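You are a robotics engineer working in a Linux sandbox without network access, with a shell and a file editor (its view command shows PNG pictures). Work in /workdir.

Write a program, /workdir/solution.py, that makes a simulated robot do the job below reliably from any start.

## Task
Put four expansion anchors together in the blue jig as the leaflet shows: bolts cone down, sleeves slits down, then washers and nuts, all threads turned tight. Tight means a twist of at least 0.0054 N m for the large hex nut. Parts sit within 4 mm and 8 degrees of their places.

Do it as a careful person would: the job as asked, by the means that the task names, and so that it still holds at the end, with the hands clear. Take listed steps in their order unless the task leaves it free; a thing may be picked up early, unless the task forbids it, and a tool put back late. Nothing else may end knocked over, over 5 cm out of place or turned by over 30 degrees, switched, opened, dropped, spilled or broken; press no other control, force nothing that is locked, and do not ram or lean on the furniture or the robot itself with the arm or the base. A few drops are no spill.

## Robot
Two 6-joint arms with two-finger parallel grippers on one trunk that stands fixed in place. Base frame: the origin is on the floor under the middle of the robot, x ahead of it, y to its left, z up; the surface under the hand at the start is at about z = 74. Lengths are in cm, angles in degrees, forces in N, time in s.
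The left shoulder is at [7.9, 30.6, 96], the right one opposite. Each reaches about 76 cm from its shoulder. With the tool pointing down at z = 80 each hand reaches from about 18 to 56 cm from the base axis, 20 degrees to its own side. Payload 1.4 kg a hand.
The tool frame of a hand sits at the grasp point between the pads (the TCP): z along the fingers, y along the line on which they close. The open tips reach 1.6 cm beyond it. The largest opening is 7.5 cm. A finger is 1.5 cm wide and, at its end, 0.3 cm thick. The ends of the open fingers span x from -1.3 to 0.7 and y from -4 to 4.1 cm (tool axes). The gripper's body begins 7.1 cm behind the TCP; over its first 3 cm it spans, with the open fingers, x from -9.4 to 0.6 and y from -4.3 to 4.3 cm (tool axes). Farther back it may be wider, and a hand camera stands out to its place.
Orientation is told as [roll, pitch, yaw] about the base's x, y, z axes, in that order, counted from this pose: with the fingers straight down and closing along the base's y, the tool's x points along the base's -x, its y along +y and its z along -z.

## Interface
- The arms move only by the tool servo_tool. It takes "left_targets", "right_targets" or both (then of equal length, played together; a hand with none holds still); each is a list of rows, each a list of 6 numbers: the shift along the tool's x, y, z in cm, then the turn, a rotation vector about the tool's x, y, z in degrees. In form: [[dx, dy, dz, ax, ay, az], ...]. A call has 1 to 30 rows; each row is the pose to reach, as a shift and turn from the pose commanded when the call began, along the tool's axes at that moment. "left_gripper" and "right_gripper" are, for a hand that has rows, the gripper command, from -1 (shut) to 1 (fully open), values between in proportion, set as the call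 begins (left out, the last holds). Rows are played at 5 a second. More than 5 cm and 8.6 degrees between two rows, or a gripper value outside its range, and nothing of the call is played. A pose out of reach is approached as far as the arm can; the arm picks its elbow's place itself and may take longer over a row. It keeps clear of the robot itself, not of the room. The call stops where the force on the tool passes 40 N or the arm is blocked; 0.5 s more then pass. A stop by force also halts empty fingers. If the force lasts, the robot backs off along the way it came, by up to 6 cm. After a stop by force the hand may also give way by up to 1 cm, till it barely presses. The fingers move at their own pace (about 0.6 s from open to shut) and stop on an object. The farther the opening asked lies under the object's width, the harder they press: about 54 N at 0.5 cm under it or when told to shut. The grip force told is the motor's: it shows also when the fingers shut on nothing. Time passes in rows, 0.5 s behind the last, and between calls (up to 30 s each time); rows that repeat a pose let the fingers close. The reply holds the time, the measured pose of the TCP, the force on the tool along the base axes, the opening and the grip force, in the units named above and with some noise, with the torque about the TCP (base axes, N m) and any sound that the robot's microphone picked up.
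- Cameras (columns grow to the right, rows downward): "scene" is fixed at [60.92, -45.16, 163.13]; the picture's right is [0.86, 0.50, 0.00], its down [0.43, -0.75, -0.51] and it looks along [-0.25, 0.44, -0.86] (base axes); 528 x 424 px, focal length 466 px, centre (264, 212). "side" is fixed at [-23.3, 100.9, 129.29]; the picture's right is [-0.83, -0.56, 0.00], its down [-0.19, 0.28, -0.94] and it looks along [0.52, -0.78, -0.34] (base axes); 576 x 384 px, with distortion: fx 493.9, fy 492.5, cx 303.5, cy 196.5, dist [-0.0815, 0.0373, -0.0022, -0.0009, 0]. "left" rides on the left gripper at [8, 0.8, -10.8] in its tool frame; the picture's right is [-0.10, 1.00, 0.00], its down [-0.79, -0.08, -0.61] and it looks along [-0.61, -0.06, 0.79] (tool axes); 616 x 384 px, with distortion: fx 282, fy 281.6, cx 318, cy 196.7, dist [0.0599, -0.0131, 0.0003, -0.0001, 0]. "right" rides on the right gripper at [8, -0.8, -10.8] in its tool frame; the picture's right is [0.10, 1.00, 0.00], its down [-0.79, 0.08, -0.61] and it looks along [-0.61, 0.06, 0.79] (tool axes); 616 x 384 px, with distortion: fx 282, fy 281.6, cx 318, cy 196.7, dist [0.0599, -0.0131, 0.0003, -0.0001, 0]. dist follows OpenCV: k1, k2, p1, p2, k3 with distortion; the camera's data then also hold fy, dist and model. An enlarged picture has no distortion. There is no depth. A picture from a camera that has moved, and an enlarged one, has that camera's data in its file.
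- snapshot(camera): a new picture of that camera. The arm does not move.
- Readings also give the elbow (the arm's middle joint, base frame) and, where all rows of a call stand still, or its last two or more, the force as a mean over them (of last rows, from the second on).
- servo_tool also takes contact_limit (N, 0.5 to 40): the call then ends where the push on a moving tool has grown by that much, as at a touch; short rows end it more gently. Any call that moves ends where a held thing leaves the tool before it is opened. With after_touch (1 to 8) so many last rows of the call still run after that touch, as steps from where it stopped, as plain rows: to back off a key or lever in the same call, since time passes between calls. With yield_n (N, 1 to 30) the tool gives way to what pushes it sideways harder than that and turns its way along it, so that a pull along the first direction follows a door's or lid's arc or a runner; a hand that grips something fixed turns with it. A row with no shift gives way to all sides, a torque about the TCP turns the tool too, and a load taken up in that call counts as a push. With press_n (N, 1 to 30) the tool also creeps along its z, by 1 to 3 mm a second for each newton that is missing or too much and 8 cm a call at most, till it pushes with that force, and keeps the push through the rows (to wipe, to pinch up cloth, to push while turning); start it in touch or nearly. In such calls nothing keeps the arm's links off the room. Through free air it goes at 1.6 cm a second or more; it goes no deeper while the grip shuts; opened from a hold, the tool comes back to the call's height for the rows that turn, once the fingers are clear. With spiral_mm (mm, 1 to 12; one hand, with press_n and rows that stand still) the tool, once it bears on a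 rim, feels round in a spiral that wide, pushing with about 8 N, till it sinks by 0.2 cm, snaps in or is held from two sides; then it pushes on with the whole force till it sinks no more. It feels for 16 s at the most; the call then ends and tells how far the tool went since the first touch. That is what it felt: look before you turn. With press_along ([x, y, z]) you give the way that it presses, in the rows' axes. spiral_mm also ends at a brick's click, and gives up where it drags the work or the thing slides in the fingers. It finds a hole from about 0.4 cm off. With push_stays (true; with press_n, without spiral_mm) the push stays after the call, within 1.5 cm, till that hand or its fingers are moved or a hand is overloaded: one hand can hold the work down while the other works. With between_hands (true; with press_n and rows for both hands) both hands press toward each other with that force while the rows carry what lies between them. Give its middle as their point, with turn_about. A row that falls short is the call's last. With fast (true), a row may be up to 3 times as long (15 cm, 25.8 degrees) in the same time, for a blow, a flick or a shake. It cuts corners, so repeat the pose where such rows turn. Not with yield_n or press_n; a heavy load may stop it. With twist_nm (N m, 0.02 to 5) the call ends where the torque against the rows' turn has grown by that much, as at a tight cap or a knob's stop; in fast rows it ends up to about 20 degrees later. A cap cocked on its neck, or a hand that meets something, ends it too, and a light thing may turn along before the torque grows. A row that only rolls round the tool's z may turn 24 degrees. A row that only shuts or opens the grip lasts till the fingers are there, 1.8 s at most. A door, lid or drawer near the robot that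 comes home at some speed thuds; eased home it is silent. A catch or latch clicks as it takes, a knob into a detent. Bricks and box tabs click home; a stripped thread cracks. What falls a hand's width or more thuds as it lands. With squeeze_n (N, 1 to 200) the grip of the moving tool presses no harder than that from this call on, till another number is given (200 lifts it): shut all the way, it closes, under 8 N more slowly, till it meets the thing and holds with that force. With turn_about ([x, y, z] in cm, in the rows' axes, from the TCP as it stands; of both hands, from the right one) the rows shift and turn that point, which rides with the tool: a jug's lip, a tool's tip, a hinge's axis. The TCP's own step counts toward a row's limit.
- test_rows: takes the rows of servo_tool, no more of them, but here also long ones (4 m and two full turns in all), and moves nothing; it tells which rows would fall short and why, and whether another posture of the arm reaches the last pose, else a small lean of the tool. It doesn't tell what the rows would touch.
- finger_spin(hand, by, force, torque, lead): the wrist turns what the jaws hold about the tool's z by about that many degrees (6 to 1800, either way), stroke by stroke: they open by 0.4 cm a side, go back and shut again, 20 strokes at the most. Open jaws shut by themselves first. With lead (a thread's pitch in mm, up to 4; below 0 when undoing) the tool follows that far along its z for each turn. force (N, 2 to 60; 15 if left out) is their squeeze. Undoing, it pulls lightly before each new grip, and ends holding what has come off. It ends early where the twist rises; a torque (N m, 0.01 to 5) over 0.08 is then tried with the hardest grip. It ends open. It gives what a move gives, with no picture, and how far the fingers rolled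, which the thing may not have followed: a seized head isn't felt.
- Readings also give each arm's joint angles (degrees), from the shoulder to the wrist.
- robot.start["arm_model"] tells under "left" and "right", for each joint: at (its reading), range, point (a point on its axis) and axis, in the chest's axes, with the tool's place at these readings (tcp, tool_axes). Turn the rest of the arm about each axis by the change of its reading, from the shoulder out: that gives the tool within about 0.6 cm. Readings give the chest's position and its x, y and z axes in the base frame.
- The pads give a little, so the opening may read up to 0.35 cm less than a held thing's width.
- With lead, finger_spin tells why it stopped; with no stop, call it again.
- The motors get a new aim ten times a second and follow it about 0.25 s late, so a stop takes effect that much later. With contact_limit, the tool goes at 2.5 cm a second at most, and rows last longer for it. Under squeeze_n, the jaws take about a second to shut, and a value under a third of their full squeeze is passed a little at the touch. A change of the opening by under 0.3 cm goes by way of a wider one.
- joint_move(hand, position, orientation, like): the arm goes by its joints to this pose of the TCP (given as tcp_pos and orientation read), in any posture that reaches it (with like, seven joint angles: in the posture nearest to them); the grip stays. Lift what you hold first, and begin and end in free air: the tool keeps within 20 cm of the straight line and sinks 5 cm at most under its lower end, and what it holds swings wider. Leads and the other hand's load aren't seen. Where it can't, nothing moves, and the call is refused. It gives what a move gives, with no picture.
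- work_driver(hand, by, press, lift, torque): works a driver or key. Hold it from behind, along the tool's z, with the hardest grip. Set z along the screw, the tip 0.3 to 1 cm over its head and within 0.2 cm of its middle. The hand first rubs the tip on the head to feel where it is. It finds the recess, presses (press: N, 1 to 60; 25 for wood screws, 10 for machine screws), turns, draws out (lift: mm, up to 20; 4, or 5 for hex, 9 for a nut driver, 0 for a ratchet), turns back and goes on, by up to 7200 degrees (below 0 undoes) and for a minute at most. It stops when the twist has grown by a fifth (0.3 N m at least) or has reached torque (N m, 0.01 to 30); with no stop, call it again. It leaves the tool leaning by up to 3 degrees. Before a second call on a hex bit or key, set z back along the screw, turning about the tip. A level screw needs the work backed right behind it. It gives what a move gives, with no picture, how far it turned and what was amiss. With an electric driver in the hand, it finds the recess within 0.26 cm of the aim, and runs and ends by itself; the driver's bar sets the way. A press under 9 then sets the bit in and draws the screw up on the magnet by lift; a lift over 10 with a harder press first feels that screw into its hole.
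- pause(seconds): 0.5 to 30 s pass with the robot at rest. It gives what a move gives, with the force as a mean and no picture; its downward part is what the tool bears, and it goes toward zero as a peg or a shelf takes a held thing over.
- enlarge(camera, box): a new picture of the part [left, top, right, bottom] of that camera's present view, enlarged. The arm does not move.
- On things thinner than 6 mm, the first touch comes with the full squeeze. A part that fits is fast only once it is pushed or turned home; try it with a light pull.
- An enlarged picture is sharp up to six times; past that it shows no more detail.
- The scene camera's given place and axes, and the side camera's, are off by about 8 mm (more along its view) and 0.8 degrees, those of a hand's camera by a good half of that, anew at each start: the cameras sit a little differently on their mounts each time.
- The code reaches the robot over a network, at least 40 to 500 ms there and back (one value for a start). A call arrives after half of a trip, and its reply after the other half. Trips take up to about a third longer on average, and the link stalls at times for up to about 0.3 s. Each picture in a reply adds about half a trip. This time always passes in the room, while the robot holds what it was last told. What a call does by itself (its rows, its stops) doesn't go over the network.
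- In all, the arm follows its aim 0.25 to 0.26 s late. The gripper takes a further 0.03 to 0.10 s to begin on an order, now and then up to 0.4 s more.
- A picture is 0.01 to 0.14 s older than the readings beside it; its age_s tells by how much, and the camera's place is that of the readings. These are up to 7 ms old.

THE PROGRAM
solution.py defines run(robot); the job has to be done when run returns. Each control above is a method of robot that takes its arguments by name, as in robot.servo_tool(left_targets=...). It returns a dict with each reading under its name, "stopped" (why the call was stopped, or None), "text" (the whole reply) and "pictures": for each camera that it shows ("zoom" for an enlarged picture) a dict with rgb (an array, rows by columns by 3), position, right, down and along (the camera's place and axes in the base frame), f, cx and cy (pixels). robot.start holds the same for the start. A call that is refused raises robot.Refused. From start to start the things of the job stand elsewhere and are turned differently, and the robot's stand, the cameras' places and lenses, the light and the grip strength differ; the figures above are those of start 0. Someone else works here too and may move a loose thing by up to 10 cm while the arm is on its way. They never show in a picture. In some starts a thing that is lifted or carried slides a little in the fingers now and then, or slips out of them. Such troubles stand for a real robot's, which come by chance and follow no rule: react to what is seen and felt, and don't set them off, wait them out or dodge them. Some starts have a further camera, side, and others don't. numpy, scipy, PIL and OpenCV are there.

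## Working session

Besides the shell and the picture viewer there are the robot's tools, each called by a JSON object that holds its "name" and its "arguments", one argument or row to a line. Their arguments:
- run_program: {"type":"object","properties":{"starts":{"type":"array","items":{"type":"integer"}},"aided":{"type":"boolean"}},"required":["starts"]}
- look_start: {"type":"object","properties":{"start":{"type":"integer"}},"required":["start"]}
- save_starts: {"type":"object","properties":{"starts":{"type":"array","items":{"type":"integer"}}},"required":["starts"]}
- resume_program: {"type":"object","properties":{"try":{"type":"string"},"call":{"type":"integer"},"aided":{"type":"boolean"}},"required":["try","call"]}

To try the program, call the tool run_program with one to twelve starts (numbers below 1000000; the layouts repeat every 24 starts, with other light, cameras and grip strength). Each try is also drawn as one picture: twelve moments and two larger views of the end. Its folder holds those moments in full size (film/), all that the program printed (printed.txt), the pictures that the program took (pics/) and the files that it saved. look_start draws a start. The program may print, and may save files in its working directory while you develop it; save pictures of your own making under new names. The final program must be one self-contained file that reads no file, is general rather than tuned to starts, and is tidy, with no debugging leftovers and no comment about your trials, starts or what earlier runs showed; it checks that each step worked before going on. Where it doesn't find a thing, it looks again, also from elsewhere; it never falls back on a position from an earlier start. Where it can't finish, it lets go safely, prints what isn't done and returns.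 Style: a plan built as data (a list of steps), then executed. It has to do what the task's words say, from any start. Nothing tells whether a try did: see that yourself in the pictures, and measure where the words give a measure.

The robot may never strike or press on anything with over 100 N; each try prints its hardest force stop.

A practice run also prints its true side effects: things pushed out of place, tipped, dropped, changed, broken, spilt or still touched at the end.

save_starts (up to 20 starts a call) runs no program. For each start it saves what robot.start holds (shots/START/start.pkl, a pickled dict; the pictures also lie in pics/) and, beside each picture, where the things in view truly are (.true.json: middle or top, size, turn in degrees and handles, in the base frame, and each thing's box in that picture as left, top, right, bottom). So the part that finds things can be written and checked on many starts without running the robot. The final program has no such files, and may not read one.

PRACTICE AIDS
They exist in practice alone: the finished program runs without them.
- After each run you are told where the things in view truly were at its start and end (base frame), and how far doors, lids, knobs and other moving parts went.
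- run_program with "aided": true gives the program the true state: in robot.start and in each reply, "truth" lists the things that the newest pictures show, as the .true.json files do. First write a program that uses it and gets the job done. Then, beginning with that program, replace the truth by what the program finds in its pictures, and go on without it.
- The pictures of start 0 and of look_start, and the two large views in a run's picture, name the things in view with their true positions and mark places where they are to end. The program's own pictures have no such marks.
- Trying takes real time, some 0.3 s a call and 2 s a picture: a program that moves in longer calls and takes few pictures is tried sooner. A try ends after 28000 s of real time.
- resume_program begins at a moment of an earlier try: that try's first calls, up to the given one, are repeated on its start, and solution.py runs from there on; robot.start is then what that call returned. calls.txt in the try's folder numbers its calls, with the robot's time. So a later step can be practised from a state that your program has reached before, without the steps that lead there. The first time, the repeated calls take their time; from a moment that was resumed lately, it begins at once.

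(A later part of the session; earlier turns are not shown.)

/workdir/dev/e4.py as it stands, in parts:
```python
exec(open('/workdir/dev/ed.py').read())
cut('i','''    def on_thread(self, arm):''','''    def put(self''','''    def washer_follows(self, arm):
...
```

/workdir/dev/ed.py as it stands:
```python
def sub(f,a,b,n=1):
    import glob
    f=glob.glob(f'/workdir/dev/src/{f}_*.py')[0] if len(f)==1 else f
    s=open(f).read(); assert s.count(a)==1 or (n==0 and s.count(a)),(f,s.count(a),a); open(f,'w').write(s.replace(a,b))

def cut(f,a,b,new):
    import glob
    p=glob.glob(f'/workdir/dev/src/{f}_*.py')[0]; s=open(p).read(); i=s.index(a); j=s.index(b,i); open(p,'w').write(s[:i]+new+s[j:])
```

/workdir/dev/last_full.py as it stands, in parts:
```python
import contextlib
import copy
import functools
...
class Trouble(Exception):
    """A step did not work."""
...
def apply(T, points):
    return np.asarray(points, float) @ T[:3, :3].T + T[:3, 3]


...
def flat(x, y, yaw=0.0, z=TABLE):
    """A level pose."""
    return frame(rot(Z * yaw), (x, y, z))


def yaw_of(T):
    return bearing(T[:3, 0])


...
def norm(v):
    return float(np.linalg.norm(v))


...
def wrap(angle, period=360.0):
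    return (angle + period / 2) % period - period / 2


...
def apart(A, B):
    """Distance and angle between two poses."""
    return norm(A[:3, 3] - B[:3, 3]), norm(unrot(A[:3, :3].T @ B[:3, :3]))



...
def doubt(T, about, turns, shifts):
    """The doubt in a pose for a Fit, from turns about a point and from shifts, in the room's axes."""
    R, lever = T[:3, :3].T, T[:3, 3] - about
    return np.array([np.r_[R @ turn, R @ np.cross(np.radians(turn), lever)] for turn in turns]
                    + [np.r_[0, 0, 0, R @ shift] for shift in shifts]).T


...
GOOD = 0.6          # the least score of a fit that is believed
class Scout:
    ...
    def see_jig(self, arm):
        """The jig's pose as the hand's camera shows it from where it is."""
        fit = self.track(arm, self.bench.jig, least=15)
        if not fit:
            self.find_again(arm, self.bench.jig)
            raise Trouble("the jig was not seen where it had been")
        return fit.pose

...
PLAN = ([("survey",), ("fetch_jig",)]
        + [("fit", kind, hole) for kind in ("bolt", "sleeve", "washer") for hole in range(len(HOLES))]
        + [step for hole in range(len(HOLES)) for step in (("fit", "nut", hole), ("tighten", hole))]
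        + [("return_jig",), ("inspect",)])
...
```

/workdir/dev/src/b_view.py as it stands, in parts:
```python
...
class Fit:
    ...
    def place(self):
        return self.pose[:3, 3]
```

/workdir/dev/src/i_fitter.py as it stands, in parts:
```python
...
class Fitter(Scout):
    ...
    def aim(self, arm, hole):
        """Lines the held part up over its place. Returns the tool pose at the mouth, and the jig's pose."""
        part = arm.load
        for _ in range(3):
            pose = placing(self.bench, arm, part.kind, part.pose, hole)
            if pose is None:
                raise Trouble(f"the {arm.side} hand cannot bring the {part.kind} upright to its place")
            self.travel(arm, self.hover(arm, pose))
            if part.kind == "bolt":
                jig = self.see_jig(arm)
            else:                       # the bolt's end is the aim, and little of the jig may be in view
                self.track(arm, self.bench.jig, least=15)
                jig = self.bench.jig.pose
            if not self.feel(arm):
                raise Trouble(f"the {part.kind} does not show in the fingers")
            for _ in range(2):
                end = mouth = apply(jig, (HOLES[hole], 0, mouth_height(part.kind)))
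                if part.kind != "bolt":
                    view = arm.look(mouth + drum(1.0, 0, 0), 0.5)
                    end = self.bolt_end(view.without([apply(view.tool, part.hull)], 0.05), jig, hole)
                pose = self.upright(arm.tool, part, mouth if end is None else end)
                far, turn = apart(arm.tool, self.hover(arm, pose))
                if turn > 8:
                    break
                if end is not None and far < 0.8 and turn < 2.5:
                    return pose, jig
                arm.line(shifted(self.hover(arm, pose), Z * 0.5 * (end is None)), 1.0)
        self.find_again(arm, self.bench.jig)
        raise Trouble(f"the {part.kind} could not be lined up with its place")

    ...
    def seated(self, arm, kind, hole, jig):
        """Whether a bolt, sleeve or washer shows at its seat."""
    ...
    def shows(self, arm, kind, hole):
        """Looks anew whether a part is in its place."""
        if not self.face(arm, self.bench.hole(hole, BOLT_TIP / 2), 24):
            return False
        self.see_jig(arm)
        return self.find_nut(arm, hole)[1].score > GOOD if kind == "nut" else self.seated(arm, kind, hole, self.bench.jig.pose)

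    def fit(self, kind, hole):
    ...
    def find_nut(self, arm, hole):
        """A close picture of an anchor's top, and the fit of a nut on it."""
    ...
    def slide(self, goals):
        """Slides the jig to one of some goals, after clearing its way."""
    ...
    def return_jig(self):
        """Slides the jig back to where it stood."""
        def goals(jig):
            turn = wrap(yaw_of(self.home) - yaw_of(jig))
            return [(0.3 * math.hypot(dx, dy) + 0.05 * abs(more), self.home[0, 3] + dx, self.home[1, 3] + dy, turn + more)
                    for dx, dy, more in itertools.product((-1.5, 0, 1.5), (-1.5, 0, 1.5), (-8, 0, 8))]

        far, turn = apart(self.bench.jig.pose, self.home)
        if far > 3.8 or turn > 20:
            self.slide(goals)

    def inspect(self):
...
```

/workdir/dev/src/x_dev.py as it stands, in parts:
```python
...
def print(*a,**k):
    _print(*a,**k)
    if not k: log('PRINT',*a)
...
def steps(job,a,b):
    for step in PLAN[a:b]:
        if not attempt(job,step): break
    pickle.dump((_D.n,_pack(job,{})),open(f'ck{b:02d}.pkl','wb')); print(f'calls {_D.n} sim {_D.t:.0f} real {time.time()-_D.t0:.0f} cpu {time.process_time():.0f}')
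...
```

```bash
cd /workdir && cat dev/src/e_find.py dev/src/f_bench.py
```

```text
# ------------------------------------------------------------------- finding

def doubt(T, about, turns, shifts):
    """The doubt in a pose for a Fit, from turns about a point and from shifts, in the room's axes."""
    R, lever = T[:3, :3].T, T[:3, 3] - about
    return np.array([np.r_[R @ turn, R @ np.cross(np.radians(turn), lever)] for turn in turns]
                    + [np.r_[0, 0, 0, R @ shift] for shift in shifts]).T


def camera_doubt(view, T, turn, shift):
    """The doubt in the camera's pose, as a doubt in the pose T of a thing that it sees."""
    return doubt(T, view.eye, turn * np.eye(3), shift * np.eye(3))


def dark_holes(view):
    """Pixels of dark round spots in the jig's deep blue."""
    red, green, blue = np.moveaxis(view.image, -1, 0)
    body = (blue > 1.35 * red) & (blue > 1.2 * green) & (blue > 25)
    around = cv2.morphologyEx(blue, cv2.MORPH_CLOSE, np.ones((35, 35), np.uint8))
    labels, _ = ndi.label((blue < 0.55 * around) & (view.hidden == 0))
    spots = []
    for index, box in enumerate(ndi.find_objects(labels), 1):
        box = tuple(slice(max(s.start - 7, 0), s.stop + 7) for s in box)
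        spot = labels[box] == index
        if not 20 < spot.sum() < 1200:
            continue
        rim = ndi.binary_dilation(spot, iterations=6) & ~ndi.binary_dilation(spot, iterations=2)
        if body[box][rim].mean() > 0.8:
            row, column = ndi.center_of_mass(spot)
            spots.append((column + box[1].start, row + box[0].start))
    return np.array(spots).reshape(-1, 2)


def spot_jig(view):
    """The empty jig, from a row of four holes anywhere in the picture, or None."""
    pixels = dark_holes(view)
    spots = view.on_level(pixels, JIG_TOP - 0.15)
    best = None
    for i, j in itertools.combinations(range(len(spots)), 2):
        if not 16.5 < norm(spots[j] - spots[i]) < 23.5:
            continue
        thirds = [spots[i] + (spots[j] - spots[i]) * k / 3 for k in (1, 2)]
        inner = [int(np.argmin(np.linalg.norm(spots - p, axis=1))) for p in thirds]
        if max(norm(spots[k] - p) for k, p in zip(inner, thirds)) > 1.0:
            continue
        guess = frame(rot(Z * bearing(spots[j] - spots[i])), (spots[i] + spots[j]) / 2 + 0.15 * Z)
        root = np.hstack([camera_doubt(view, guess, 3.0, 0.6), np.diag([0, 0, 9, 3, 3, 0])[:, 2:5]])
        holes, seen = [(x, 0, -0.15) for x in HOLES], pixels[[i, *inner, j]]
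        w = least_squares(lambda w: np.r_[w, 2 * (view.project(apply(guess @ nudge(root @ w), holes))
                                                  - seen).ravel()], np.zeros(9)).x
        fit = Fit(view, jig_shape(), guess @ nudge(root @ w), [3, 2, 2, 0.5, 0.5, 0.5])
        if fit.score > 0.55 and (best is None or fit.score > best.score):
            best = fit
    return best

def refit(view, shape, T, reach, turn, slack):
    """Finds a level thing again within `reach` cm and `turn` degrees of T.

    `slack` is the doubt in the camera's turn and shift.
    """
    yaws = np.linspace(-turn, turn, 2 * math.ceil(turn / 3) + 1)
    start = search(view, shape, [T @ frame(rot(Z * yaw)) for yaw in yaws], max(0.12, reach / 16),
                   reach * X, reach * Y)[1]
    root = np.hstack([camera_doubt(view, start, *slack), np.diag([0, 0, 2, 0.5, 0.5, 0])[:, 2:5]])
    return Fit(view, shape, start, root, (7, 5, 4, 3, 2, 2) if reach > 2 else (4, 3, 2, 2))


def table_cells(step):
    xs, ys = np.meshgrid(np.arange(8, 84, step), np.arange(-56, 80, step), indexing="ij")
    return np.stack([xs, ys, np.full(xs.shape, TABLE + 0.3)], -1)


def steepness(view, cells):
    """How squarely a picture looks down on each cell; zero where it does not show it."""
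    local = apply(inv(view.pose), cells)
    return view.shows(view.project(cells)) * (local[..., 2] > 5) * (view.eye[2] - TABLE) ** 2 / (local ** 2).sum(-1)


def table_tint(views):
    """The tint of the bare table in these pictures."""
    cells = table_cells(1.0)
    tints = np.vstack([view.sample(view.project(cells), view.tint())[steepness(view, cells) > 0.4]
                       for view in views])
    return np.median(tints[tints[:, 0] < np.percentile(tints[:, 0], 10) + 0.25], 0)


class TableMap:
    """The table from above: for each cell, how surely it is bare, blue or white."""

    STEP = 0.5

    def __init__(self, views):
        self.cells, wood = table_cells(self.STEP), table_tint(views)
        votes, weights = 0, 0
        for view in views:
            pixels, weight = view.project(self.cells), steepness(view, self.cells)
            blue, green = np.moveaxis(view.sample(pixels, view.tint()) - wood, -1, 0)
            bright = view.sample(pixels).min(-1) > 80
            votes = votes + weight * np.array([(abs(blue) < 0.22) & (abs(green) < 0.1), blue > 0.85,
                                               (blue > 0.22) & (blue < 0.8) & bright])
            weights = weights + weight
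        self.seen = weights > 0.1
        self.bare, self.blue, self.white = (votes / (weights + 0.01)).astype(np.float32)

    def best(self, patches, allowed, turn):
        """The level pose at which some patches, each (map, x0, x1, y0, y1), cover their maps best."""
        xs, ys = np.meshgrid(*[np.arange(-50, 51) * self.STEP] * 2, indexing="ij")
        found = []
        for yaw in np.arange(-turn, turn + 0.1, 2.0):
            x, y, _ = np.moveaxis(np.dstack([xs, ys, xs * 0]) @ rot(Z * yaw), -1, 0)
            score = 0
            for values, x0, x1, y0, y1 in patches:
                kernel = ((x > x0) & (x < x1) & (y > y0) & (y < y1)).astype(np.float32)
                score = score + cv2.filter2D(values, -1, kernel / kernel.sum(), borderType=cv2.BORDER_CONSTANT)
            score = score * allowed / len(patches)
            at = np.unravel_index(score.argmax(), score.shape)
            found.append((score[at], *self.cells[at][:2], yaw))
        score, x, y, yaw = max(found)
        return flat(x, y, yaw) if score > 0.55 else None

    def tray(self, name, allowed):
        a, b = TRAY_HALF[name]
        inside = [(self.blue, x, x + a, y, y + b) for x in (-a, 0) for y in (-b, 0)]
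        around = [(self.bare, -a - 2, -a, -b, b), (self.bare, a, a + 2, -b, b),
                  (self.bare, -a, a, -b - 2, -b), (self.bare, -a, a, b, b + 2)]
        return self.best(inside + around, allowed, 30)

    def leaflet(self):
        """The middle of the leaflet's front foot."""
        half = LEAFLET_HALF
        patches = [(self.white, 0, 2, -half, 0), (self.white, 0, 2, 0, half), (self.white, 0, 8, -half, half),
                   (self.bare, -2, 0, -half, half)]
        return self.best(patches, self.cells[..., 0] > 30, 20)

    def front(self):
        """The x of the table's near edge."""
        return self.cells[np.argmax((self.bare > 0.5).sum(1) * self.STEP > 15), 0, 0]


def metal_map(view, wood):
    """How much of the picture about each pixel is a patch of bright steel, or the black inside of a tube."""
    blue, light = view.tint()[..., 0] - wood[0], view.image.mean(-1)
    around = cv2.medianBlur(np.clip(blue * 100 + 50, 0, 255).astype(np.uint8), 51) / 100 - 0.5
    steel = (blue > 0.2) & (blue < 0.9) & (abs(blue - around) > 0.12) & (light > 0.6 * cv2.blur(light, (31, 31)))
    bore = light < 0.3 * cv2.morphologyEx(light, cv2.MORPH_CLOSE, np.ones((35, 35), np.uint8))
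    patches = [cv2.morphologyEx((mask & (view.hidden == 0)).astype(np.float32), cv2.MORPH_OPEN, np.ones((size, size)))
               for mask, size in ((steel, 2), (bore, 7))]
    return cv2.GaussianBlur(np.maximum(*patches), (0, 0), 2.5)


def scan(view, wood, kind, poses, cells, count):
    """Poses at which a wide picture may show a part, the likeliest first.

    The part is sought in some poses about the origin, carried to each of some cells.
    """
    if not poses:
        return []
    metal = metal_map(view, wood)
    maps = view.edge_maps(1.3) * np.clip(0.45 + 3 * metal, 0, 1) + 0.1 * metal
    maps[:, view.hidden > 0] = UNSEEN
    near, scores = cv2.dilate(metal, np.ones((9, 9))), np.zeros((len(poses), *cells.shape[:2]))
    for score, T in zip(scores, poses):
        top = apply(T, Z * kind.length)[2]
        shape = above(kind.shapes[0], top - 1.5) if top > 3 else kind.shapes[0]
        usable = (steepness(view, cells + Z * top) > 0.3) & (view.sample(view.project(cells + Z * top), near) > 0.1)
        for i, j in itertools.product(*(range(0, size, 32) for size in usable.shape)):
            tile = np.s_[i:i + 32, j:j + 32]
            places = cells[tile][usable[tile]]
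            if len(places):
                score[tile][usable[tile]] = match(view, maps, shape, shifted(T, places[0]), places - places[0], True)
    best, found = scores.max(0), []
    while len(found) < count and best.max() > (0.21 if kind.length > 3 else 0.3):
        i, j = np.unravel_index(best.argmax(), best.shape)
        found.append((best[i, j], shifted(poses[scores[:, i, j].argmax()], cells[i, j])))
        best[np.linalg.norm(cells - cells[i, j], axis=-1) < 1.9 + kind.length / 6] = 0
    return found


def slits_at_origin(view, T):
    """Whether a sleeve's slits, which show as thin dark lines, are at the end taken as its origin."""
    eye = apply(inv(T), view.eye)
    around = np.array([level(bearing(eye) + angle) for angle in np.arange(-62, 63, 2)]) * KINDS["sleeve"].radius
    marks = []
    for heights in (np.linspace(0.3, 2.1, 19), np.linspace(4.5, 6.3, 19)):
        strip = view.sample(view.project(apply(T, around + heights[:, None, None] * Z))).mean((0, 2))
        marks.append(np.log(strip + 5))
    lines = [(ndi.grey_closing(a - b, 11) - (a - b)).max() for a, b in (marks, marks[::-1])]
    return lines[0] > lines[1]


def tip_depth(view, nut):
    """How far the bolt's end lies under the top of the nut, from its rim in the nut's bore."""
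    maps, depths = view.edge_maps(1.5), np.arange(-0.3, 0.9, 0.02)
    T = shifted(nut, Z * NUT_HEIGHT)
    scores = match(view, maps, lambda eye: ring(0.45, 0, 40), T, -depths[:, None] * Z)
    return float(depths[scores.argmax()])


def presence(view, shapes, T):
    """The score of the best of some shapes, each laid on the picture very near a pose."""
    return max(Fit(view, shape, search(view, shape, [T], 0.035, 0.18 * X, 0.18 * Y)[1],
                   [0.3, 0.3, 0, 0.07, 0.07, 0.05]).score for shape in shapes)


def washer_under(view, nut):
    """Whether a washer shows all round the foot of a nut."""
    view = view.without([apply(nut, [1.1 * level(turn) + Z * z for turn in range(0, 360, 60) for z in (0, 1)])], 0.02)
    return presence(view, KINDS["washer"].shapes, flat(*nut[:2, 3], 0, nut[2, 3] - 0.36)) > 0.4

# ----------------------------------------------------------------- the bench

@dataclass(eq=False)
class Thing:
    kind: str
    pose: np.ndarray

    @property
    def place(self):
        return self.pose[:3, 3]


@dataclass(eq=False)
class Part(Thing):
    stowed: bool = False    # whether it lies where its tray is made to hold it

    @property
    def middle(self):
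        return apply(self.pose, Z * KINDS[self.kind].length / 2)

    @property
    def lying(self):
        return abs(self.pose[2, 2]) < 0.55

    @property
    def tilted(self):
        return self.pose[2, 2] < 0.99

    @property
    def hull(self):
        return apply(self.pose, drum(KINDS[self.kind].radius, 0, KINDS[self.kind].length))


def lying_pose(kind, middle, yaw):
    """The pose of a part on its side, with the end that goes up pointing along `yaw`."""
    return frame(rot(Z * yaw) @ rot(Y * 90) @ rot(Z * 30), middle) @ frame(p=-Z * KINDS[kind].length / 2)


def rolled_pose(kind, spot, yaw):
    """The pose of a part that lies on its side on a spot."""
    height, dip = (0.68, 1.6) if kind == "bolt" else (KINDS[kind].width / 2, 0.0)
    middle = np.add(spot, Z * height)
    return turned(lying_pose(kind, middle, yaw), middle, level(yaw + 90) * dip)


def rest_poses(kind):
    """The ways in which a part may stand on a level surface, and those in which it may lie there."""
    standing = {"bolt": (), "nut": (0, 30)}.get(kind, (0,))
    lying = {"washer": (), "nut": range(0, 180, 20)}.get(kind, range(0, 180, 10))
    return [flat(0, 0, yaw, 0) for yaw in standing], [rolled_pose(kind, (0, 0, 0), yaw) for yaw in lying]


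def propped_poses(part, floor, eye):
    """Poses in which a part leans on something, all on one line of sight."""
    kind, middle, axis = KINDS[part.kind], part.middle, part.pose[:3, 2]
    if part.lying:
        poses = [turned(lying_pose(part.kind, middle, bearing(axis) + yaw), middle, level(bearing(axis) + 90) * dip)
                 for yaw in range(-12, 13, 3) for dip in (-24, -16, -8, 8, 16, 24)]
    else:
        poses = [turned(flat(*middle[:2], yaw, middle[2] - kind.length / 2), middle, level(way) * tilt)
                 for yaw in ((0, 20, 40) if part.kind == "nut" else (0,))
                 for way in range(0, 360, 30) for tilt in (14, 28, 42)]
    sight = (eye - middle) / (eye - middle)[2]
    return [shifted(T, sight * (floor - Part(part.kind, T).hull[:, 2].min())) for T in poses]


def tray_load(tray):
    """The parts that a tray is made to hold, each in its cradle, on its peg or on the rail."""
    steps = np.arange(4) - 1.5
    if tray.kind == "bolt tray":
        return [Part("bolt", tray.pose @ lying_pose("bolt", (4.4 * k, 0, 2.05), -90), True) for k in steps]
    return [Part(kind, tray.pose @ frame(p=(x, 4.6 * k, z)), True) for k in steps
            for kind, x, z in (("sleeve", 6.0, TRAY_FLOOR), ("washer", 0.0, 1.25))]


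def tray_blocks(name):
    """A tray's rims and fittings, each as x, y, half sizes and height."""
    (a, b), steps = TRAY_HALF[name], np.arange(4) - 1.5
    blocks = [block for s in (-1, 1) for block in ((s * (a - 0.2), 0, 0.2, b, TRAY_RIM),
                                                   (0, s * (b - 0.2), a, 0.2, TRAY_RIM))]
    if name == "bolt tray":
        return blocks + [(4.4 * k, y, 1.0, 0.4, 2.0) for k in steps for y in (-2.9, 1.7)]
    return blocks + [(0, 0, 0.5, 8.8, 1.25)] + [(6.0, 4.6 * k, 0.6, 0.6, 2.0) for k in steps]


@functools.lru_cache(None)
def hand_balls(gap):
    """Balls that outline the hand, each as x, y, z and radius, in tool axes."""
    balls = [(8.3, 0, -11.5, 2.8), (-4.4, 0, -13, 4.5), (-4.4, 0, -18, 5.0)]
    for z in (TIP, 1.2, 0.8, 0.3, -0.4, -1.2, -2.5, -4.0, -5.5):
        thick = np.interp(-z, (-TIP, 1.06, 7.1), (0.3, 0.78, 3.35))
        balls += [(x, side * (gap / 2 + out), z, 0) for x in np.linspace(-0.75 - 0.84 * (TIP - z), 0.48, 5)
                  for side in (-1, 1) for out in (0, thick)]
    balls += [(x, y * wide, z, 0) for x in np.linspace(-9.4, 0.7, 5) for y in np.linspace(-1, 1, 5)
              for z, wide in ((-7.1, 4.3), (-10.0, 6.0))]
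    return np.array(balls)


def beside(points, blocks):
    """Level distance from each point to each block; below zero inside."""
    dx, dy = points[..., None, 0] - blocks[:, 0], points[..., None, 1] - blocks[:, 1]
    a = abs(dx * blocks[:, 2] + dy * blocks[:, 3]) - blocks[:, 4]
    b = abs(dy * blocks[:, 2] - dx * blocks[:, 3]) - blocks[:, 5]
    return np.hypot(np.maximum(a, 0), np.maximum(b, 0)) + np.minimum(np.maximum(a, b), 0)


def room(T, balls, blocks):
    """The least distance between some balls, carried at T, and the blocks."""
    points = apply(T, balls[:, :3])
    side, over = beside(points, blocks), points[:, 2:] - blocks[:, 6]
    distance = np.hypot(np.maximum(side, 0), np.maximum(over, 0)) + np.minimum(np.maximum(side, over), 0)
    return (distance - balls[:, 3:]).min()


def rise(T, balls, blocks, margin):
    """How far some balls, carried at T, must go up to pass over the blocks."""
    points, radii = apply(T, balls[:, :3]), balls[:, 3:] + margin
    return max(0.0, ((blocks[:, 6] + radii - points[:, 2:]) * (beside(points, blocks) < radii)).max())


def block(T, x, y, a, b, height):
    """An upright box on the table: its middle, the direction of its x, its half sizes, its top."""
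    return (*apply(T, (x, y, 0))[:2], T[0, 0], T[1, 0], a, b, TABLE + height)


class Bench:
    """What is known of the things on the table."""

    def __init__(self):
        self.jig = self.leaflet = self.front = None
        self.trays, self.loose = [], []
        self.fitted = [[] for _ in HOLES]
        self.failed = []            # tool poses at which the hand failed to take a part

    def hole(self, index, height=0.0):
        return apply(self.jig.pose, (HOLES[index], 0, height))

    def parts(self, kind):
        return [part for part in self.loose if part.kind == kind]

    def failures_at(self, part):
        return [T for T in self.failed if norm(T[:3, 3] - part.middle) < 3.5]

    def tray_at(self, point, margin=0.0):
        for tray in self.trays:
            if (abs(apply(inv(tray.pose), point)[:2]) < np.add(TRAY_HALF[tray.kind], margin)).all():
                return tray
        return None

    def floor(self, points):
        """The height of the surface that a part rests on at some points."""
        heights = TABLE
        for thing, half, top in ([(tray, TRAY_HALF[tray.kind], TABLE + TRAY_FLOOR) for tray in self.trays]
                                 + [(self.jig, (JIG_LENGTH / 2, JIG_WIDTH / 2), JIG_TOP)]):
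            heights = np.where((abs(apply(inv(thing.pose), points)[..., :2]) < half).all(-1), top, heights)
        return heights[()]

    def move(self, thing, T):
        """Gives the jig or a tray a new level pose; what lies on a tray goes along."""
        T = flat(*T[:2, 3], yaw_of(T), thing.place[2])
        for part in self.loose:
            if self.tray_at(part.middle) is thing:
                part.pose = T @ inv(thing.pose) @ part.pose
        thing.pose = T

    def shape(self, thing):
        if thing.kind == "jig":
            return jig_shape([k for k, parts in enumerate(self.fitted) if not parts])
        return tray_shape(thing.kind)

    def anchor_hulls(self):
        return [self.hole(k) + drum(max(KINDS[kind].radius for kind in parts), 0, BOLT_TIP)
                for k, parts in enumerate(self.fitted) if parts]

    def jig_hull(self):
        return apply(self.jig.pose, box_corners(JIG_LENGTH / 2, JIG_WIDTH / 2, -JIG_HEIGHT, 0))

    def leaflet_hull(self):
        return apply(self.leaflet, [(x, s * LEAFLET_HALF, z) for s in (-1, 1) for x, z in ((0, 0), (9, 28), (18, 0))])

    def anchor_blocks(self, but=None):
        radii = {k: max(KINDS[kind].radius for kind in parts) for k, parts in enumerate(self.fitted) if parts}
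        return [block(self.jig.pose, HOLES[k], 0, radius, radius, JIG_HEIGHT + BOLT_TIP + 0.1)
                for k, radius in radii.items() if k != but]

    def blocks(self, but=None, floors=True):
        """Everything as upright boxes, but for one thing or the anchor in one hole."""
        everywhere = np.eye(4)
        if self.leaflet is None:
            return np.array([block(everywhere, 0, 0, 200, 200, 10), block(everywhere, 155, 0, 100, 200, 30)])
        blocks = [block(self.leaflet, 9, 0, 9 - 0.3 * z, LEAFLET_HALF, z + 4) for z in range(0, 28, 4)]
        if floors:
            blocks.append(block(everywhere, 0, 0, 200, 200, -0.5))
            blocks += [block(tray.pose, 0, 0, *TRAY_HALF[tray.kind], TRAY_FLOOR - 0.5) for tray in self.trays]
        blocks += [block(tray.pose, *row) for tray in self.trays for row in tray_blocks(tray.kind)]
        if but is not self.jig:
            top = JIG_HEIGHT - 0.5 * (isinstance(but, Part) and self.floor(but.middle) == JIG_TOP)
            blocks += [block(self.jig.pose, 0, 0, JIG_LENGTH / 2, JIG_WIDTH / 2, top)] + self.anchor_blocks(but)
        for part in self.loose:
            if part is not but:
                T = flat(*part.middle[:2], bearing(part.pose[:3, 2 if part.lying else 0]))
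                blocks.append(block(T, 0, 0, *apply(inv(T), part.hull).max(0)))
        return np.array(blocks)
```

```bash
cd /workdir && cat dev/src/h_scout.py
```

```text
# -------------------------------------------------------- moving and looking

# First views of the table, each as the place looked at, the heading and the lean.
OVERVIEW = [((40, 22), 0, 0), ((42, 46), 0, 10), ((51, 22), 0, 22), ((48, -6), -50, 28), ((32, 6), -90, 5)]
SECOND_VIEWS = [((36, 8), -40, 0), ((34, 34), 40, 0), ((46, 10), -20, 15), ((44, 32), -70, 0), ((32, 20), -110, 0),
                ((34, -6), -70, 22)]
# Ways to look at one thing, each as the turn from facing it and the lean.
AROUND = [(0, 0), (60, 0), (-60, 0), (0, 30), (95, 10), (-95, 10), (45, 30), (-45, 30), (25, 45), (-25, 15),
          (25, 15), (-25, 45)]
TILES = list(itertools.product((29, 45, 60), (-24, 1, 26, 51)))
GOOD = 0.6          # the least score of a fit that is believed


class Scout:
    """Moves the hands about the bench and finds the things on it."""

    def __init__(self, robot):
        self.robot = robot
        self.left, self.right = self.arms = [Arm(robot, side) for side in ("left", "right")]
        self.bench = Bench()
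        self.lost = None            # the kind of a part that has gone missing, where, and from which hand

    # -- moving

    def fly(self, arm, goal, gap=None):
        """Goes to a pose, rising over whatever is on the way."""
        blocks, balls = self.bench.blocks(), hand_balls(round(max(arm.gap, gap or 0), 1))
        if arm.load:
            balls = np.vstack([balls, np.pad(arm.load.hull, ((0, 0), (0, 1)))])
        for _ in range(2):
            ways, lifts = [], []
            for T in arm.sweep(goal):
                inward = unit((arm.base - T[:3, 3]) * (1, 1, 0))
                for pull in (0, 2, -2, 4, 6, -4, 8, 11, 14, 0):
                    way = shifted(T, inward * pull)
                    lift = rise(way, balls, blocks, 2.0)
                    if lift < 17 and arm.ease(shifted(way, Z * lift)) > -5:
                        break
                ways.append(way)
                lifts.append(lift)
            ways = [shifted(way, Z * lift) for way, lift in zip(ways, ndi.maximum_filter1d(lifts, 3))]
            arm.lag = np.zeros(3)
            arm.play(ways[:1] + ways + ways[-1:] + [goal, goal], gap)
            self.check_load(arm)
            far, turn = apart(arm.tool, goal)
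            if far < 1.5 and turn < 2.5:
                return
            arm.resume()
        raise Trouble(f"the {arm.side} hand was stopped on its way")

    def rest(self, arm):
        if not arm.resting:
            self.fly(arm, frame(attitude(20 * arm.sign), (28, 39 * arm.sign, 98)))
            arm.resting = True

    def travel(self, arm, goal, gap=None):
        self.rest(self.right if arm is self.left else self.left)
        self.fly(arm, goal, gap)

    def check_load(self, arm):
        if arm.load and arm.gap < KINDS[arm.load.kind].width - 0.55:
            kind, arm.load = arm.load.kind, None
            self.lose(arm, kind, arm.place, "slipped out of the fingers")

    def lose(self, arm, kind, place, how):
        self.lost = kind, place, arm
        raise Trouble(f"the {kind} {how}")

    def vantages(self, arm, at, ways, distances):
        """Poses from which an arm can look at a place, one at most for each way of looking."""
        blocks, facing = self.bench.blocks(), bearing(at - arm.base)
        for turn, lean in ways:
            for distance in distances:
                T = viewpoint(at, facing + turn, lean, distance)
                if room(T, hand_balls(3.0), blocks) > 2.5 and arm.ease(T) > 4:
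                    yield T
                    break

    def face(self, arm, at, distance, turn=0):
        """Takes a picture of a place, as squarely from above as the arm can; None if it is too far."""
        ways = sorted(itertools.product((0, 25, -25, 55, -55), range(0, 50, 8)), key=lambda w: abs(w[0]) / 3 + w[1])
        for T in self.vantages(arm, at, [(turn + more, lean) for more, lean in ways], (distance, distance + 5)):
            self.travel(arm, T, None if arm.load else 0.4)
            return arm.look()
        return None

    # -- the jig and the trays

    def see(self, arm, view, thing, reach=1.2, turn=3, slack=(1.0, 0.3), least=45, guess=None):
        """The fit of the jig or a tray in a picture, or None."""
        hulls = self.bench.anchor_hulls() + ([apply(view.tool, arm.load.hull)] if arm.load else [])
        if thing is not self.bench.jig:
            view, hulls = view.blueness(), hulls + [self.bench.jig_hull()]
        view = view.without(hulls, 0.2)
        fit = refit(view, self.bench.shape(thing), thing.pose if guess is None else guess, reach, turn, slack)
        return fit if fit.score > GOOD and fit.count > least else None

    def circle(self, arm, thing, count, rough):
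        """Sights a thing from several sides, for the calibration. Returns the pictures."""
        views, found = [], 0
        for T in self.vantages(arm, thing.place, AROUND, (30, 37, 45)):
            self.travel(arm, T, 0.4)
            views.append(arm.look())
            fit = self.see(arm, views[-1], thing, *((7, 9, (3.5, 0.7)) if rough else (2.5, 6, (2.0, 0.5))))
            if fit:
                arm.note(views[-1], thing, fit)
                found += 1
                if found == count:
                    break
        return views

    def calibrate(self, arm, fixed=None):
        """Corrects an arm and the places of the things it has sighted, but for the `fixed` one."""
        if len(arm.sightings) < 2:
            raise Trouble(f"the {arm.side} camera has seen too little to calibrate its arm")
        for _ in range(2):
            poses, misses = arm.calibrate(fixed)
            arm.sightings = list(itertools.compress(arm.sightings, misses < 8))
            if misses.max() < 8 or not arm.sightings:
                break
        if np.median(misses) > 4:
            raise Trouble(f"the sightings of the {arm.side} camera do not agree")
        for thing, T in poses.items():
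            self.bench.move(thing, T)

    def displace(self, thing, T):
        """Notes that the jig or a tray has been moved. Its old sightings stay with its old place."""
        before = copy.copy(thing)
        for arm in self.arms:
            arm.sightings = [(*s[:2], before, *s[3:]) if s[2] is thing else s for s in arm.sightings]
        self.bench.move(thing, T)

    def find_again(self, arm, thing):
        """Looks about for the jig or a tray that is not where it was."""
        poses = [thing.pose @ flat(0, 0, yaw, 0) for yaw in range(-45, 46, 3)]
        for turn in (0, 60, -60):
            view = self.face(arm, thing.place, 38, turn)
            if view:
                guess = search(view.blueness(), self.bench.shape(thing), poses, 0.8, 13 * X, 13 * Y)[1]
                fit = self.see(arm, view, thing, 2.0, guess=guess)
                if fit and fit.score > 0.72:
                    return self.displace(thing, fit.pose)
        raise Trouble(f"the {thing.kind} was not found again")

    def track(self, arm, thing, least=45):
        """Corrects the place of the jig or a tray from where the hand is. Returns the fit, or None."""
        fit = self.see(arm, arm.look(), thing, least=least)
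        if fit:
            self.bench.move(thing, fit.pose)
        return fit

    def see_jig(self, arm):
        """The jig's pose as the hand's camera shows it from where it is."""
        fit = self.track(arm, self.bench.jig, least=15)
        if not fit:
            self.find_again(arm, self.bench.jig)
            raise Trouble("the jig was not seen where it had been")
        return fit.pose

    def survey(self):
        """Calibrates both arms and finds everything on the table."""
        left, right = self.arms
        bench = self.bench = Bench()
        for arm in self.arms:
            arm.sightings = []
            if arm.gap < FULL_GAP - 0.2:
                arm.grip(FULL_GAP)
            if arm.find_fingers() < 0.75:
                self.rest(arm)
                arm.find_fingers()
        views, fit = [], None
        for at, heading, lean in OVERVIEW + SECOND_VIEWS:
            if fit and len(views) >= len(OVERVIEW):
                break
            self.travel(left, viewpoint(np.r_[at, TABLE], heading, lean, 34), 0.4)
            views.append(left.look())
            fit = spot_jig(views[-1]) or fit
        if not fit:
            raise Trouble("the jig was not found")
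        bench.jig = Thing("jig", flat(*fit.place[:2], yaw_of(fit.pose), JIG_TOP))
        views += self.circle(left, bench.jig, 5, rough=True)
        self.calibrate(left)
        for view in views:
            left.locate(view)

        table, left.wood = TableMap(views), table_tint(views)
        sides = {"bolt tray": table.cells[..., 1] > 18, "sleeve tray": table.cells[..., 1] < 18}
        trays, leaflet = [Thing(name, table.tray(name, side)) for name, side in sides.items()], table.leaflet()
        if leaflet is None or any(tray.pose is None for tray in trays):
            raise Trouble("the trays and the leaflet were not all found")
        bench.trays, bench.leaflet, bench.front = trays, leaflet, table.front()
        bench.loose = [part for tray in trays for part in tray_load(tray)]
        for view, tray in itertools.product(views[:len(OVERVIEW)], trays):
            fit = self.see(left, view, tray, 2.5, 6, (2.0, 0.5))
            if fit and fit.count > 110:
                left.note(view, tray, fit)
        self.circle(left, trays[0], 3, rough=False)
        self.calibrate(left)

        views = self.circle(right, trays[1], 5, rough=True)
        self.calibrate(right, trays[1])
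        self.circle(right, bench.jig, 2, rough=True)
        self.calibrate(right, bench.jig)
        right.wood = table_tint(views)
        self.hunt("nut", (42, -3))

    # -- the parts

    def examine(self, arm, part, reach, turn):
        """Looks closely for a part within `reach` cm and `turn` degrees of its pose, and corrects that."""
        kind = KINDS[part.kind]
        view, reverse = arm.look(part.hull, reach + 0.3), frame(rot(X * 180), Z * kind.length)

        def best_fit(poses, tilt, lift):
            fits = []
            for shape, end in itertools.product(kind.shapes, (np.eye(4), reverse)[:1 + (part.kind == "bolt")]):
                T = search(view, shape, [T @ end for T in poses], max(0.06, reach / 20), reach * X, reach * Y)[1]
                root = doubt(T, apply(T, Z * kind.length / 2), (tilt * X, tilt * Y, 5 * Z), (0.4 * X, 0.4 * Y, lift * Z))
                fits.append(Fit(view, shape, T, root, (9, 7, 5, 4, 3, 2, 2) if part.lying else (5, 4, 3, 2, 2)))
            return max(fits, key=lambda fit: fit.score * (fit.count >= 25))

        yaws = range(-turn, turn + 1, 3 if part.lying else 6) if part.tilted or part.kind == "nut" else [0]
        fit = best_fit([turned(part.pose, part.middle, Z * yaw) for yaw in yaws], 1.5 if part.tilted else 0.5, 0.15)
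        if fit.score < 0.75 and not part.stowed and (part.lying or part.kind != "sleeve"):
            other = best_fit(propped_poses(part, self.bench.floor(part.middle), view.eye), 4.0, 0.3)
            fit = other if other.score > fit.score + 0.12 else fit
        if fit.score < GOOD or fit.count < 25:
            return False
        part.pose = fit.pose
        if not part.tilted:
            part.pose = flat(*fit.place[:2], yaw_of(fit.pose), fit.place[2])
        if part.lying and part.kind == "sleeve" and not slits_at_origin(view, part.pose):
            part.pose = part.pose @ reverse
        return True

    def missing(self, kind):
        """How many parts of a kind are neither fitted, nor held, nor known to lie somewhere."""
        return (sum(kind not in parts for parts in self.bench.fitted) - len(self.bench.parts(kind))
                - sum(arm.load.kind == kind for arm in self.arms if arm.load))

    def unexplained(self, view):
        """A wide picture without the known things that might be taken for a part."""
        bench = self.bench
        known = bench.anchor_hulls() + [bench.leaflet_hull()] + [part.hull for part in bench.loose]
        known += [bench.hole(k) + drum(0.7, 0, 0) for k in range(len(HOLES))]
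        known += list(apply(bench.jig.pose, outline(view, jig_shape(()), bench.jig.pose)[0])[:, None])
        return view.without(known, 0.3)

    def spot(self, arm, view, kind):
        """Adds the parts of a kind that a wide picture, just taken, shows and that are not yet known."""
        bench, cells = self.bench, table_cells(0.25)
        cells = cells[cells[:, 0, 0] > bench.front + 1]
        cells[..., 2] = bench.floor(cells)
        stowed = [part for tray in bench.trays for part in tray_load(tray) if part.kind == kind]
        for poses in rest_poses(kind):
            for _, T in scan(self.unexplained(view), arm.wood, KINDS[kind], poses, cells, 3):
                part = Part(kind, T)
                for choice in [other for other in stowed if norm((other.middle - part.middle)[:2]) < 1.5] + [part]:
                    if (self.missing(kind) and self.examine(arm, choice, 1.0, 12 if choice.lying else 30)
                            and all(norm(choice.middle - other.middle) > 1.2 for other in bench.loose)):
                        bench.loose.append(choice)
                        break

    def hunt(self, kind, place, turns=(0,)):
        """Looks at a place from some sides, then over the table tile by tile, until no part of a kind is missing."""
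        start, arm = np.r_[place[:2], TABLE], None
        tiles = [(start, turn) for turn in turns]
        tiles += [(np.r_[tile, TABLE], turns[0]) for tile in TILES if norm(tile - start[:2]) > 6]
        while tiles and self.missing(kind):
            owners = [self.left if tile[1] > 12 else self.right for tile, _ in tiles]
            k = np.argmin([norm(tile - start) + 22 * (owner is not arm) for (tile, _), owner in zip(tiles, owners)])
            arm, (tile, turn) = owners[k], tiles.pop(k)
            view = self.face(arm, tile, 27, turn)
            if view:
                self.spot(arm, view, kind)
```

```bash
cd /workdir && cat dev/build.sh && python3 - <<'E'
exec(open('dev/ed.py').read())
sub('i','''        far, turn = apart(self.bench.jig.pose, self.home)
        if far > 3.8 or turn > 20:
            self.slide(goals)
''','''        def astray():
            far, turn = apart(self.bench.jig.pose, self.home)
            return far > 3.5 or turn > 20

        if astray():
            self.slide(goals)
        if astray():
            raise Trouble("the jig is not back in its place")
''')
sub('i','''        return self.find_nut(arm, hole)[1].score > GOOD if kind == "nut" else self.seated(arm, kind, hole, self.bench.jig.pose)
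''','''        if kind == "nut":
            return self.find_nut(arm, hole)[1].score > GOOD
        return self.seated(arm, kind, hole, self.bench.jig.pose)
''')
sub('i','''        self.see_jig(arm)
        if norm((bench.jig.place - flat(*way[-1])[:3, 3])[:2]) > 2.2 or abs(wrap(yaw_of(bench.jig.pose) - way[-1, 2])) > 10:
''','''        self.see_jig(arm)
        if norm(bench.jig.place[:2] - way[-1, :2]) > 2.2 or abs(wrap(yaw_of(bench.jig.pose) - way[-1, 2])) > 10:
''')
sub('e','''    return best

def refit''','''    return best


def refit''')
sub('a','import contextlib\n','''"""Puts four expansion anchors together in the blue jig.

The hands' cameras first calibrate the soft arms and find the things on the table. The jig is slid
to where both hands reach it. Bolts, sleeves, washers and nuts then go in, each lined up by sight
and looked at afterwards; the nuts are turned tight, and the jig is slid back. PLAN, at the end of
the file, lists the steps.
"""

import contextlib
''')
import glob
fs=sorted(glob.glob('dev/src/[a-w]_*.py'))
for f in fs:
    t=open(f).read().strip('\n')+'\n'
    open(f,'w').write(t+('\n\n' if f!=fs[-1] else ''))
E
cat dev/src/[a-w]_*.py > /tmp/tidy.py; awk 'length>120{print FILENAME": "FNR": "length}' /tmp/tidy.py; python3 -m pyflakes /tmp/tidy.py 2>&1 | head; python3 - <<'E'
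import ast,re,collections
src=open('/tmp/tidy.py').read(); t=ast.parse(src)
names=collections.Counter(re.findall(r'[A-Za-z_]\w*',src))
for n in ast.walk(t):
    if isinstance(n,(ast.FunctionDef,ast.ClassDef)) and names[n.name]<2: print('unused',n.name)
    if isinstance(n,ast.Name) and isinstance(n.ctx,ast.Store) and names[n.id]<2: print('unused var',n.id)
    if isinstance(n,ast.Attribute) and isinstance(n.ctx,ast.Store) and names[n.attr]<2: print('unused attr',n.attr)
E
grep -n "self.text\|\.text\b\|self.seen\|\.seen" /tmp/tidy.py
```

```text
#!/bin/bash
cd /workdir/dev; cat src/[a-w]_*.py src/x_dev.py $1 > ../solution.py; python3 -m py_compile ../solution.py
/tmp/tidy.py: 1668: 121
/tmp/tidy.py: 2241: 122
python3.13: No module named pyflakes
unused run
579:        self.text = reply["text"]
925:        self.seen = weights > 0.1
```

```bash
cd /workdir && sed -n '1668p;2241p' /tmp/tidy.py; wc -l /tmp/tidy.py; python3 - <<'E'
exec(open('dev/ed.py').read())
sub('d','''        self.text = reply["text"]
''','')
sub('e','''        self.seen = weights > 0.1
''','')
E
grep -n "\.text\b\|\.seen\b" dev/src/*.py
```

```text
                root = doubt(T, apply(T, Z * kind.length / 2), (tilt * X, tilt * Y, 5 * Z), (0.4 * X, 0.4 * Y, lift * Z))
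            return [(0.3 * math.hypot(dx, dy) + 0.05 * abs(more), self.home[0, 3] + dx, self.home[1, 3] + dy, turn + more)
2324 /tmp/tidy.py
```

```bash
cd /workdir && python3 - <<'E'
exec(open('dev/ed.py').read())
sub('h','''                root = doubt(T, apply(T, Z * kind.length / 2), (tilt * X, tilt * Y, 5 * Z), (0.4 * X, 0.4 * Y, lift * Z))
''','''                middle = apply(T, Z * kind.length / 2)
                root = doubt(T, middle, (tilt * X, tilt * Y, 5 * Z), (0.4 * X, 0.4 * Y, lift * Z))
''')
sub('i','''            turn = wrap(yaw_of(self.home) - yaw_of(jig))
            return [(0.3 * math.hypot(dx, dy) + 0.05 * abs(more), self.home[0, 3] + dx, self.home[1, 3] + dy, turn + more)
''','''            (x, y), turn = self.home[:2, 3], wrap(yaw_of(self.home) - yaw_of(jig))
            return [(0.3 * math.hypot(dx, dy) + 0.05 * abs(more), x + dx, y + dy, turn + more)
''')
E
bash dev/build.sh full.py
```

```text
(no output)
```

{"name": "run_program", "arguments": {
  "starts": [41,88]
}}

```text
start 41: the program ran to its end; ended at 1395 s after 683 calls; force stops 0; side effects: none; picture: runs/034_start41/film.png
truly, at the start (base frame, cm): blue anchor jig middle [41.7, 14.8, 75.7], turned -167.0 degrees; large cone bolt middle [43.9, 46.7, 76.0], turned -3.0 degrees; long slit sleeve middle [56.9, -4.5, 77.7], turned -87.0 degrees; large washer middle [51.0, -4.8, 75.4], turned -87.0 degrees; large cone bolt middle [48.4, 46.5, 76.0], turned 177.0 degrees; long slit sleeve middle [57.2, -9.1, 77.7], turned -67.0 degrees; large washer middle [51.2, -9.4, 75.4], turned -87.0 degrees; large cone bolt middle [52.7, 46.2, 76.0], turned -3.0 degrees; long slit sleeve middle [57.4, -13.7, 77.7], turned -47.0 degrees; large washer middle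 [51.4, -14.0, 75.4], turned -87.0 degrees; large cone bolt middle [57.1, 46.0, 76.0], turned -3.0 degrees; long slit sleeve middle [57.6, -18.3, 77.7], turned -27.0 degrees; large washer middle [51.6, -18.6, 75.4], turned -87.0 degrees; large hex nut middle [41.1, -26.0, 74.5], turned -35.0 degrees; large hex nut middle [44.2, 4.5, 74.5], turned 138.0 degrees; large hex nut middle [64.7, -10.6, 74.5], turned 16.0 degrees
truly, at the end (base frame, cm): blue anchor jig middle [40.5, 14.1, 75.7], turned -169.0 degrees; large cone bolt middle [30.8, 12.1, 79.3], turned 142.0 degrees; long slit sleeve middle [30.8, 12.1, 79.3], turned -134.0 degrees; large washer middle [30.8, 12.1, 82.7], turned -174.0 degrees; large cone bolt middle [37.3, 13.3, 79.3], turned 110.0 degrees; long slit sleeve middle [37.3, 13.3, 79.3], turned -108.0 degrees; large washer middle [37.4, 13.4, 82.7], turned -169.0 degrees; large cone bolt middle [43.8, 14.7, 79.3], turned 70.0 degrees; long slit sleeve middle [43.8, 14.7, 79.3], turned -133.0 degrees; large washer middle [43.8, 14.7, 82.7], turned 144.0 degrees; large cone bolt middle [50.2, 16.0, 79.3], turned -178.0 degrees; long slit sleeve middle [50.2, 16.0, 79.3], turned -25.0 degrees; large washer middle [50.2, 16.0, 82.7], turned -126.0 degrees; large hex nut middle [50.2, 16.0, 83.4], turned 49.0 degrees; large hex nut middle [30.8, 12.1, 83.4], turned 26.0 degrees; large hex nut middle [43.8, 14.7, 83.4], turned -62.0 degrees
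All four anchors are together and tight.
calls 683 sim 1395 real 2814 cpu 184

start 88: the program ran to its end; ended at 1720 s after 766 calls; force stops 0; side effects: none; picture: runs/034_start88/film.png
truly, at the start (base frame, cm): blue anchor jig middle [37.0, 1.9, 75.7], turned 125.0 degrees; large cone bolt middle [45.0, 33.8, 76.0], turned 4.0 degrees; long slit sleeve middle [56.8, -16.1, 77.7], turned -90.0 degrees; large washer middle [50.8, -16.1, 75.4], turned -90.0 degrees; large cone bolt middle [49.5, 34.1, 76.0], turned -176.0 degrees; long slit sleeve middle [56.8, -20.7, 77.7], turned -70.0 degrees; large washer middle [50.8, -20.7, 75.4], turned -90.0 degrees; large cone bolt middle [53.8, 34.3, 76.0], turned 4.0 degrees; long slit sleeve middle [56.8, -25.3, 77.7], turned -50.0 degrees; large washer middle [50.8, -25.3, 75.4], turned -90.0 degrees; large cone bolt middle [58.2, 34.6, 76.0], turned 4.0 degrees; long slit sleeve middle [56.8, -29.9, 77.7], turned -30.0 degrees; large washer middle [50.8, -29.9, 75.4], turned -90.0 degrees; large hex nut middle [52.4, -1.6, 74.5], turned -42.0 degrees; large hex nut middle [65.9, -22.4, 74.5], turned 86.0 degrees; large hex nut middle [42.8, -31.7, 74.9], turned 51.0 degrees
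truly, at the end (base frame, cm): blue anchor jig middle [37.3, 2.1, 75.7], turned 126.0 degrees; large cone bolt middle [43.0, -5.9, 79.3], turned 116.0 degrees; long slit sleeve middle [31.5, 10.3, 79.3], turned 158.0 degrees; large washer middle [31.5, 10.2, 82.7], turned -158.0 degrees; large cone bolt middle [39.2, -0.6, 79.3], turned 48.0 degrees; long slit sleeve middle [35.4, 4.8, 79.3], turned -142.0 degrees; large washer middle [35.4, 4.8, 82.7], turned -136.0 degrees; large cone bolt middle [35.4, 4.8, 79.3], turned 131.0 degrees; long slit sleeve middle [39.2, -0.6, 79.3], turned 163.0 degrees; large washer middle [39.2, -0.6, 82.7], turned -175.0 degrees; large cone bolt middle [31.5, 10.3, 79.3], turned 72.0 degrees; long slit sleeve middle [43.0, -5.9, 79.3], turned -83.0 degrees; large washer middle [43.1, -5.9, 82.7], turned -169.0 degrees; large hex nut middle [35.4, 4.8, 83.4], turned -61.0 degrees; large hex nut middle [31.5, 10.3, 83.4], turned -36.0 degrees; large hex nut middle [43.0, -5.9, 83.4], turned 104.0 degrees
fit nut 3: the nut slipped out of the fingers
All four anchors are together and tight.
calls 766 sim 1720 real 3320 cpu 222
```

```bash
cd /workdir && python3 dev/chk.py 034_start41 034_start88; awk '/step 20/,/step 21/' runs/034_start88/log.txt | grep -v " fit#\|^ *[0-9]* *[0-9]*s *\. " | cut -c1-200 | head -60
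```

```text
034_start41 misses: [] set_down 1
 low []
 tip ['0.26', '0.08', '0.08', '0.26', '0.10', '0.08', '0.26', '0.08', '0.12', '0.24', '0.08', '0.12', '0.10', '0.10', '0.10', '0.08']
 felt [('108', 'shift [-0.31 -0.02  0.  ] turn [ 0.03 -0.65  0.07] at')]
034_start88 misses: [('288', 'slide_on')] set_down 2
 low [('fit#231 find_nut<shows', '0.35'), ('fit#232 find_nut<shows', '0.39'), ('fit#233 find_nut<shows', '0.40')]
 tip ['0.26', '0.08', '0.06', '0.26', '0.08', '0.08', '0.26', '0.10', '0.06', '0.26', '0.08', '0.12', '0.08', '0.08', '0.08', '0.08']
 felt []
 612  1366s ===== step 20 ('fit', 'nut', 3) real 2549 cpu 178
 612  1366s hunt nut [29.88  7.87 77.4 ] (50)
 612  1366s  fly right [30.53  5.86 88.33]h108l-0 0.40
 614  1372s  scan
 614  1372s  scan
 614  1372s  fly right [29.49 -1.06 88.33]h103l-0 0.40
 616  1376s  scan
 616  1376s  scan
 616  1376s  fly right [44.89 -3.09 87.9 ]h88l8 0.40
 618  1380s  scan
 618  1380s  scan
 618  1380s  fly right [53.46 -8.29 89.71]h55l24 0.40
 620  1385s  scan
 620  1385s  scan
 620  1385s  fly right [ 28.09 -25.91  88.33]h65l-0 0.40
 622  1391s  scan
 622  1391s  scan
 622  1391s  fly right [ 43.9  -25.81  88.33]h59l-0 0.40
 624  1395s  scan 0.49[ 64.75 -22.75  74.  ]
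 625  1395s  scan
 625  1395s pick nut@[ 64.84 -22.76  74.42] 3
 625  1395s  choose -> grasp(right [ 64.18 -22.72  75.73]h-4l32 gap 3.5 cost 1.6)
 625  1395s  fly right [ 64.18 -22.72  80.53]h-4l32 3.50
 627  1403s  choose -> grasp(right [ 64.04 -22.79  75.71]h-4l32 gap 3.5 cost 1.9)
 634  1413s  grip 0.0 -> 1.79 at [ 64.11 -22.79  75.65] lag [ 0.06 -0.2  -0.  ]
 635  1415s set_down right
 635  1415s  fly right [40.28 -7.33 78.79]h49l32 None
 637  1419s  felt True shift [ 0.11 -0.01 -0.03] turn [ 0.02  0.3  -0.18] at [ 0.13 -0.01  2.08]
 640  1424s  release right
 641  1426s   grip 3.3 -> 3.29 at [40.68 -7.02 76.09] lag [0. 0. 0.]
 643  1428s pick nut@[41.48 -6.34 74.73] 3
 643  1428s  choose -> grasp(right [41.19 -6.67 76.09]h49l10 gap 3.5 cost 0.4)
 643  1428s  fly right [41.19 -6.67 80.89]h49l10 3.50
 645  1434s  choose -> grasp(right [41.13 -6.6  76.  ]h49l10 gap 3.5 cost 0.1)
 652  1446s  grip 0.0 -> 1.80 at [41.03 -6.62 75.83] lag [ 0.04 -0.11 -0.07]
 653  1448s put right 3
 653  1448s  fly right [30.05  7.57 88.59]h120l10 None
 654  1451s   [servo_tool] stopped in row 11 (right hand): the held thing left the tool; the commanded pose is now the measured one stopped in row 11 (right hand): the held thing left the tool; the co
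 654  1451s PRINT fit nut 3: the nut slipped out of the fingers
 655  1452s fly right [28.5   5.69 91.9 ]h58l8 0.40
 659  1456s shows -> False
 659  1456s hunt nut [33.96  3.65 86.44] (0, 70)
 659  1456s  fly right [32.61  2.03 88.33]h50l-0 0.40
 661  1460s  scan 0.64[39.   -1.75 74.  ]
 662  1460s  scan
 662  1460s pick nut@[38.87 -1.86 74.62] 3
 662  1460s  choose -> grasp(left [38.56 -1.76 75.92]h-17l-0 gap 3.5 cost 0.4)
 662  1460s  fly right [ 28. -39.  98.]h-20l-0
 663  1471s  fly left [38.56 -1.76 80.72]h-17l-0 3.50
 665  1476s  choose -> grasp(left [38.33 -1.98 75.88]h-17l-0 gap 3.5 cost 0.1)
 672  1488s  grip 0.0 -> 1.80 at [38.28 -1.9  75.79] lag [-0.22  0.03 -0.12]
 673  1490s put left 3
 673  1490s  fly left [30.4   7.95 88.62]h-15l-0 None
 676  1493s  felt True shift [ 0.02 -0.   -0.07] turn [-0.06  0.01 -0.33] at [-0.32 -0.    1.75]
 677  1493s  aim -> ([29.76  8.02 85.55]h-15l0, [30.07 -1.93 77.4 ]h-90l-0)
 681  1501s  lower -> -0.02
 683  1505s  washer_follows -> 1.00
 684  1508s  lower -> -1.20
 685  1508s  washer_follows -> 0.94
 686  1511s  lower -> -0.06
```

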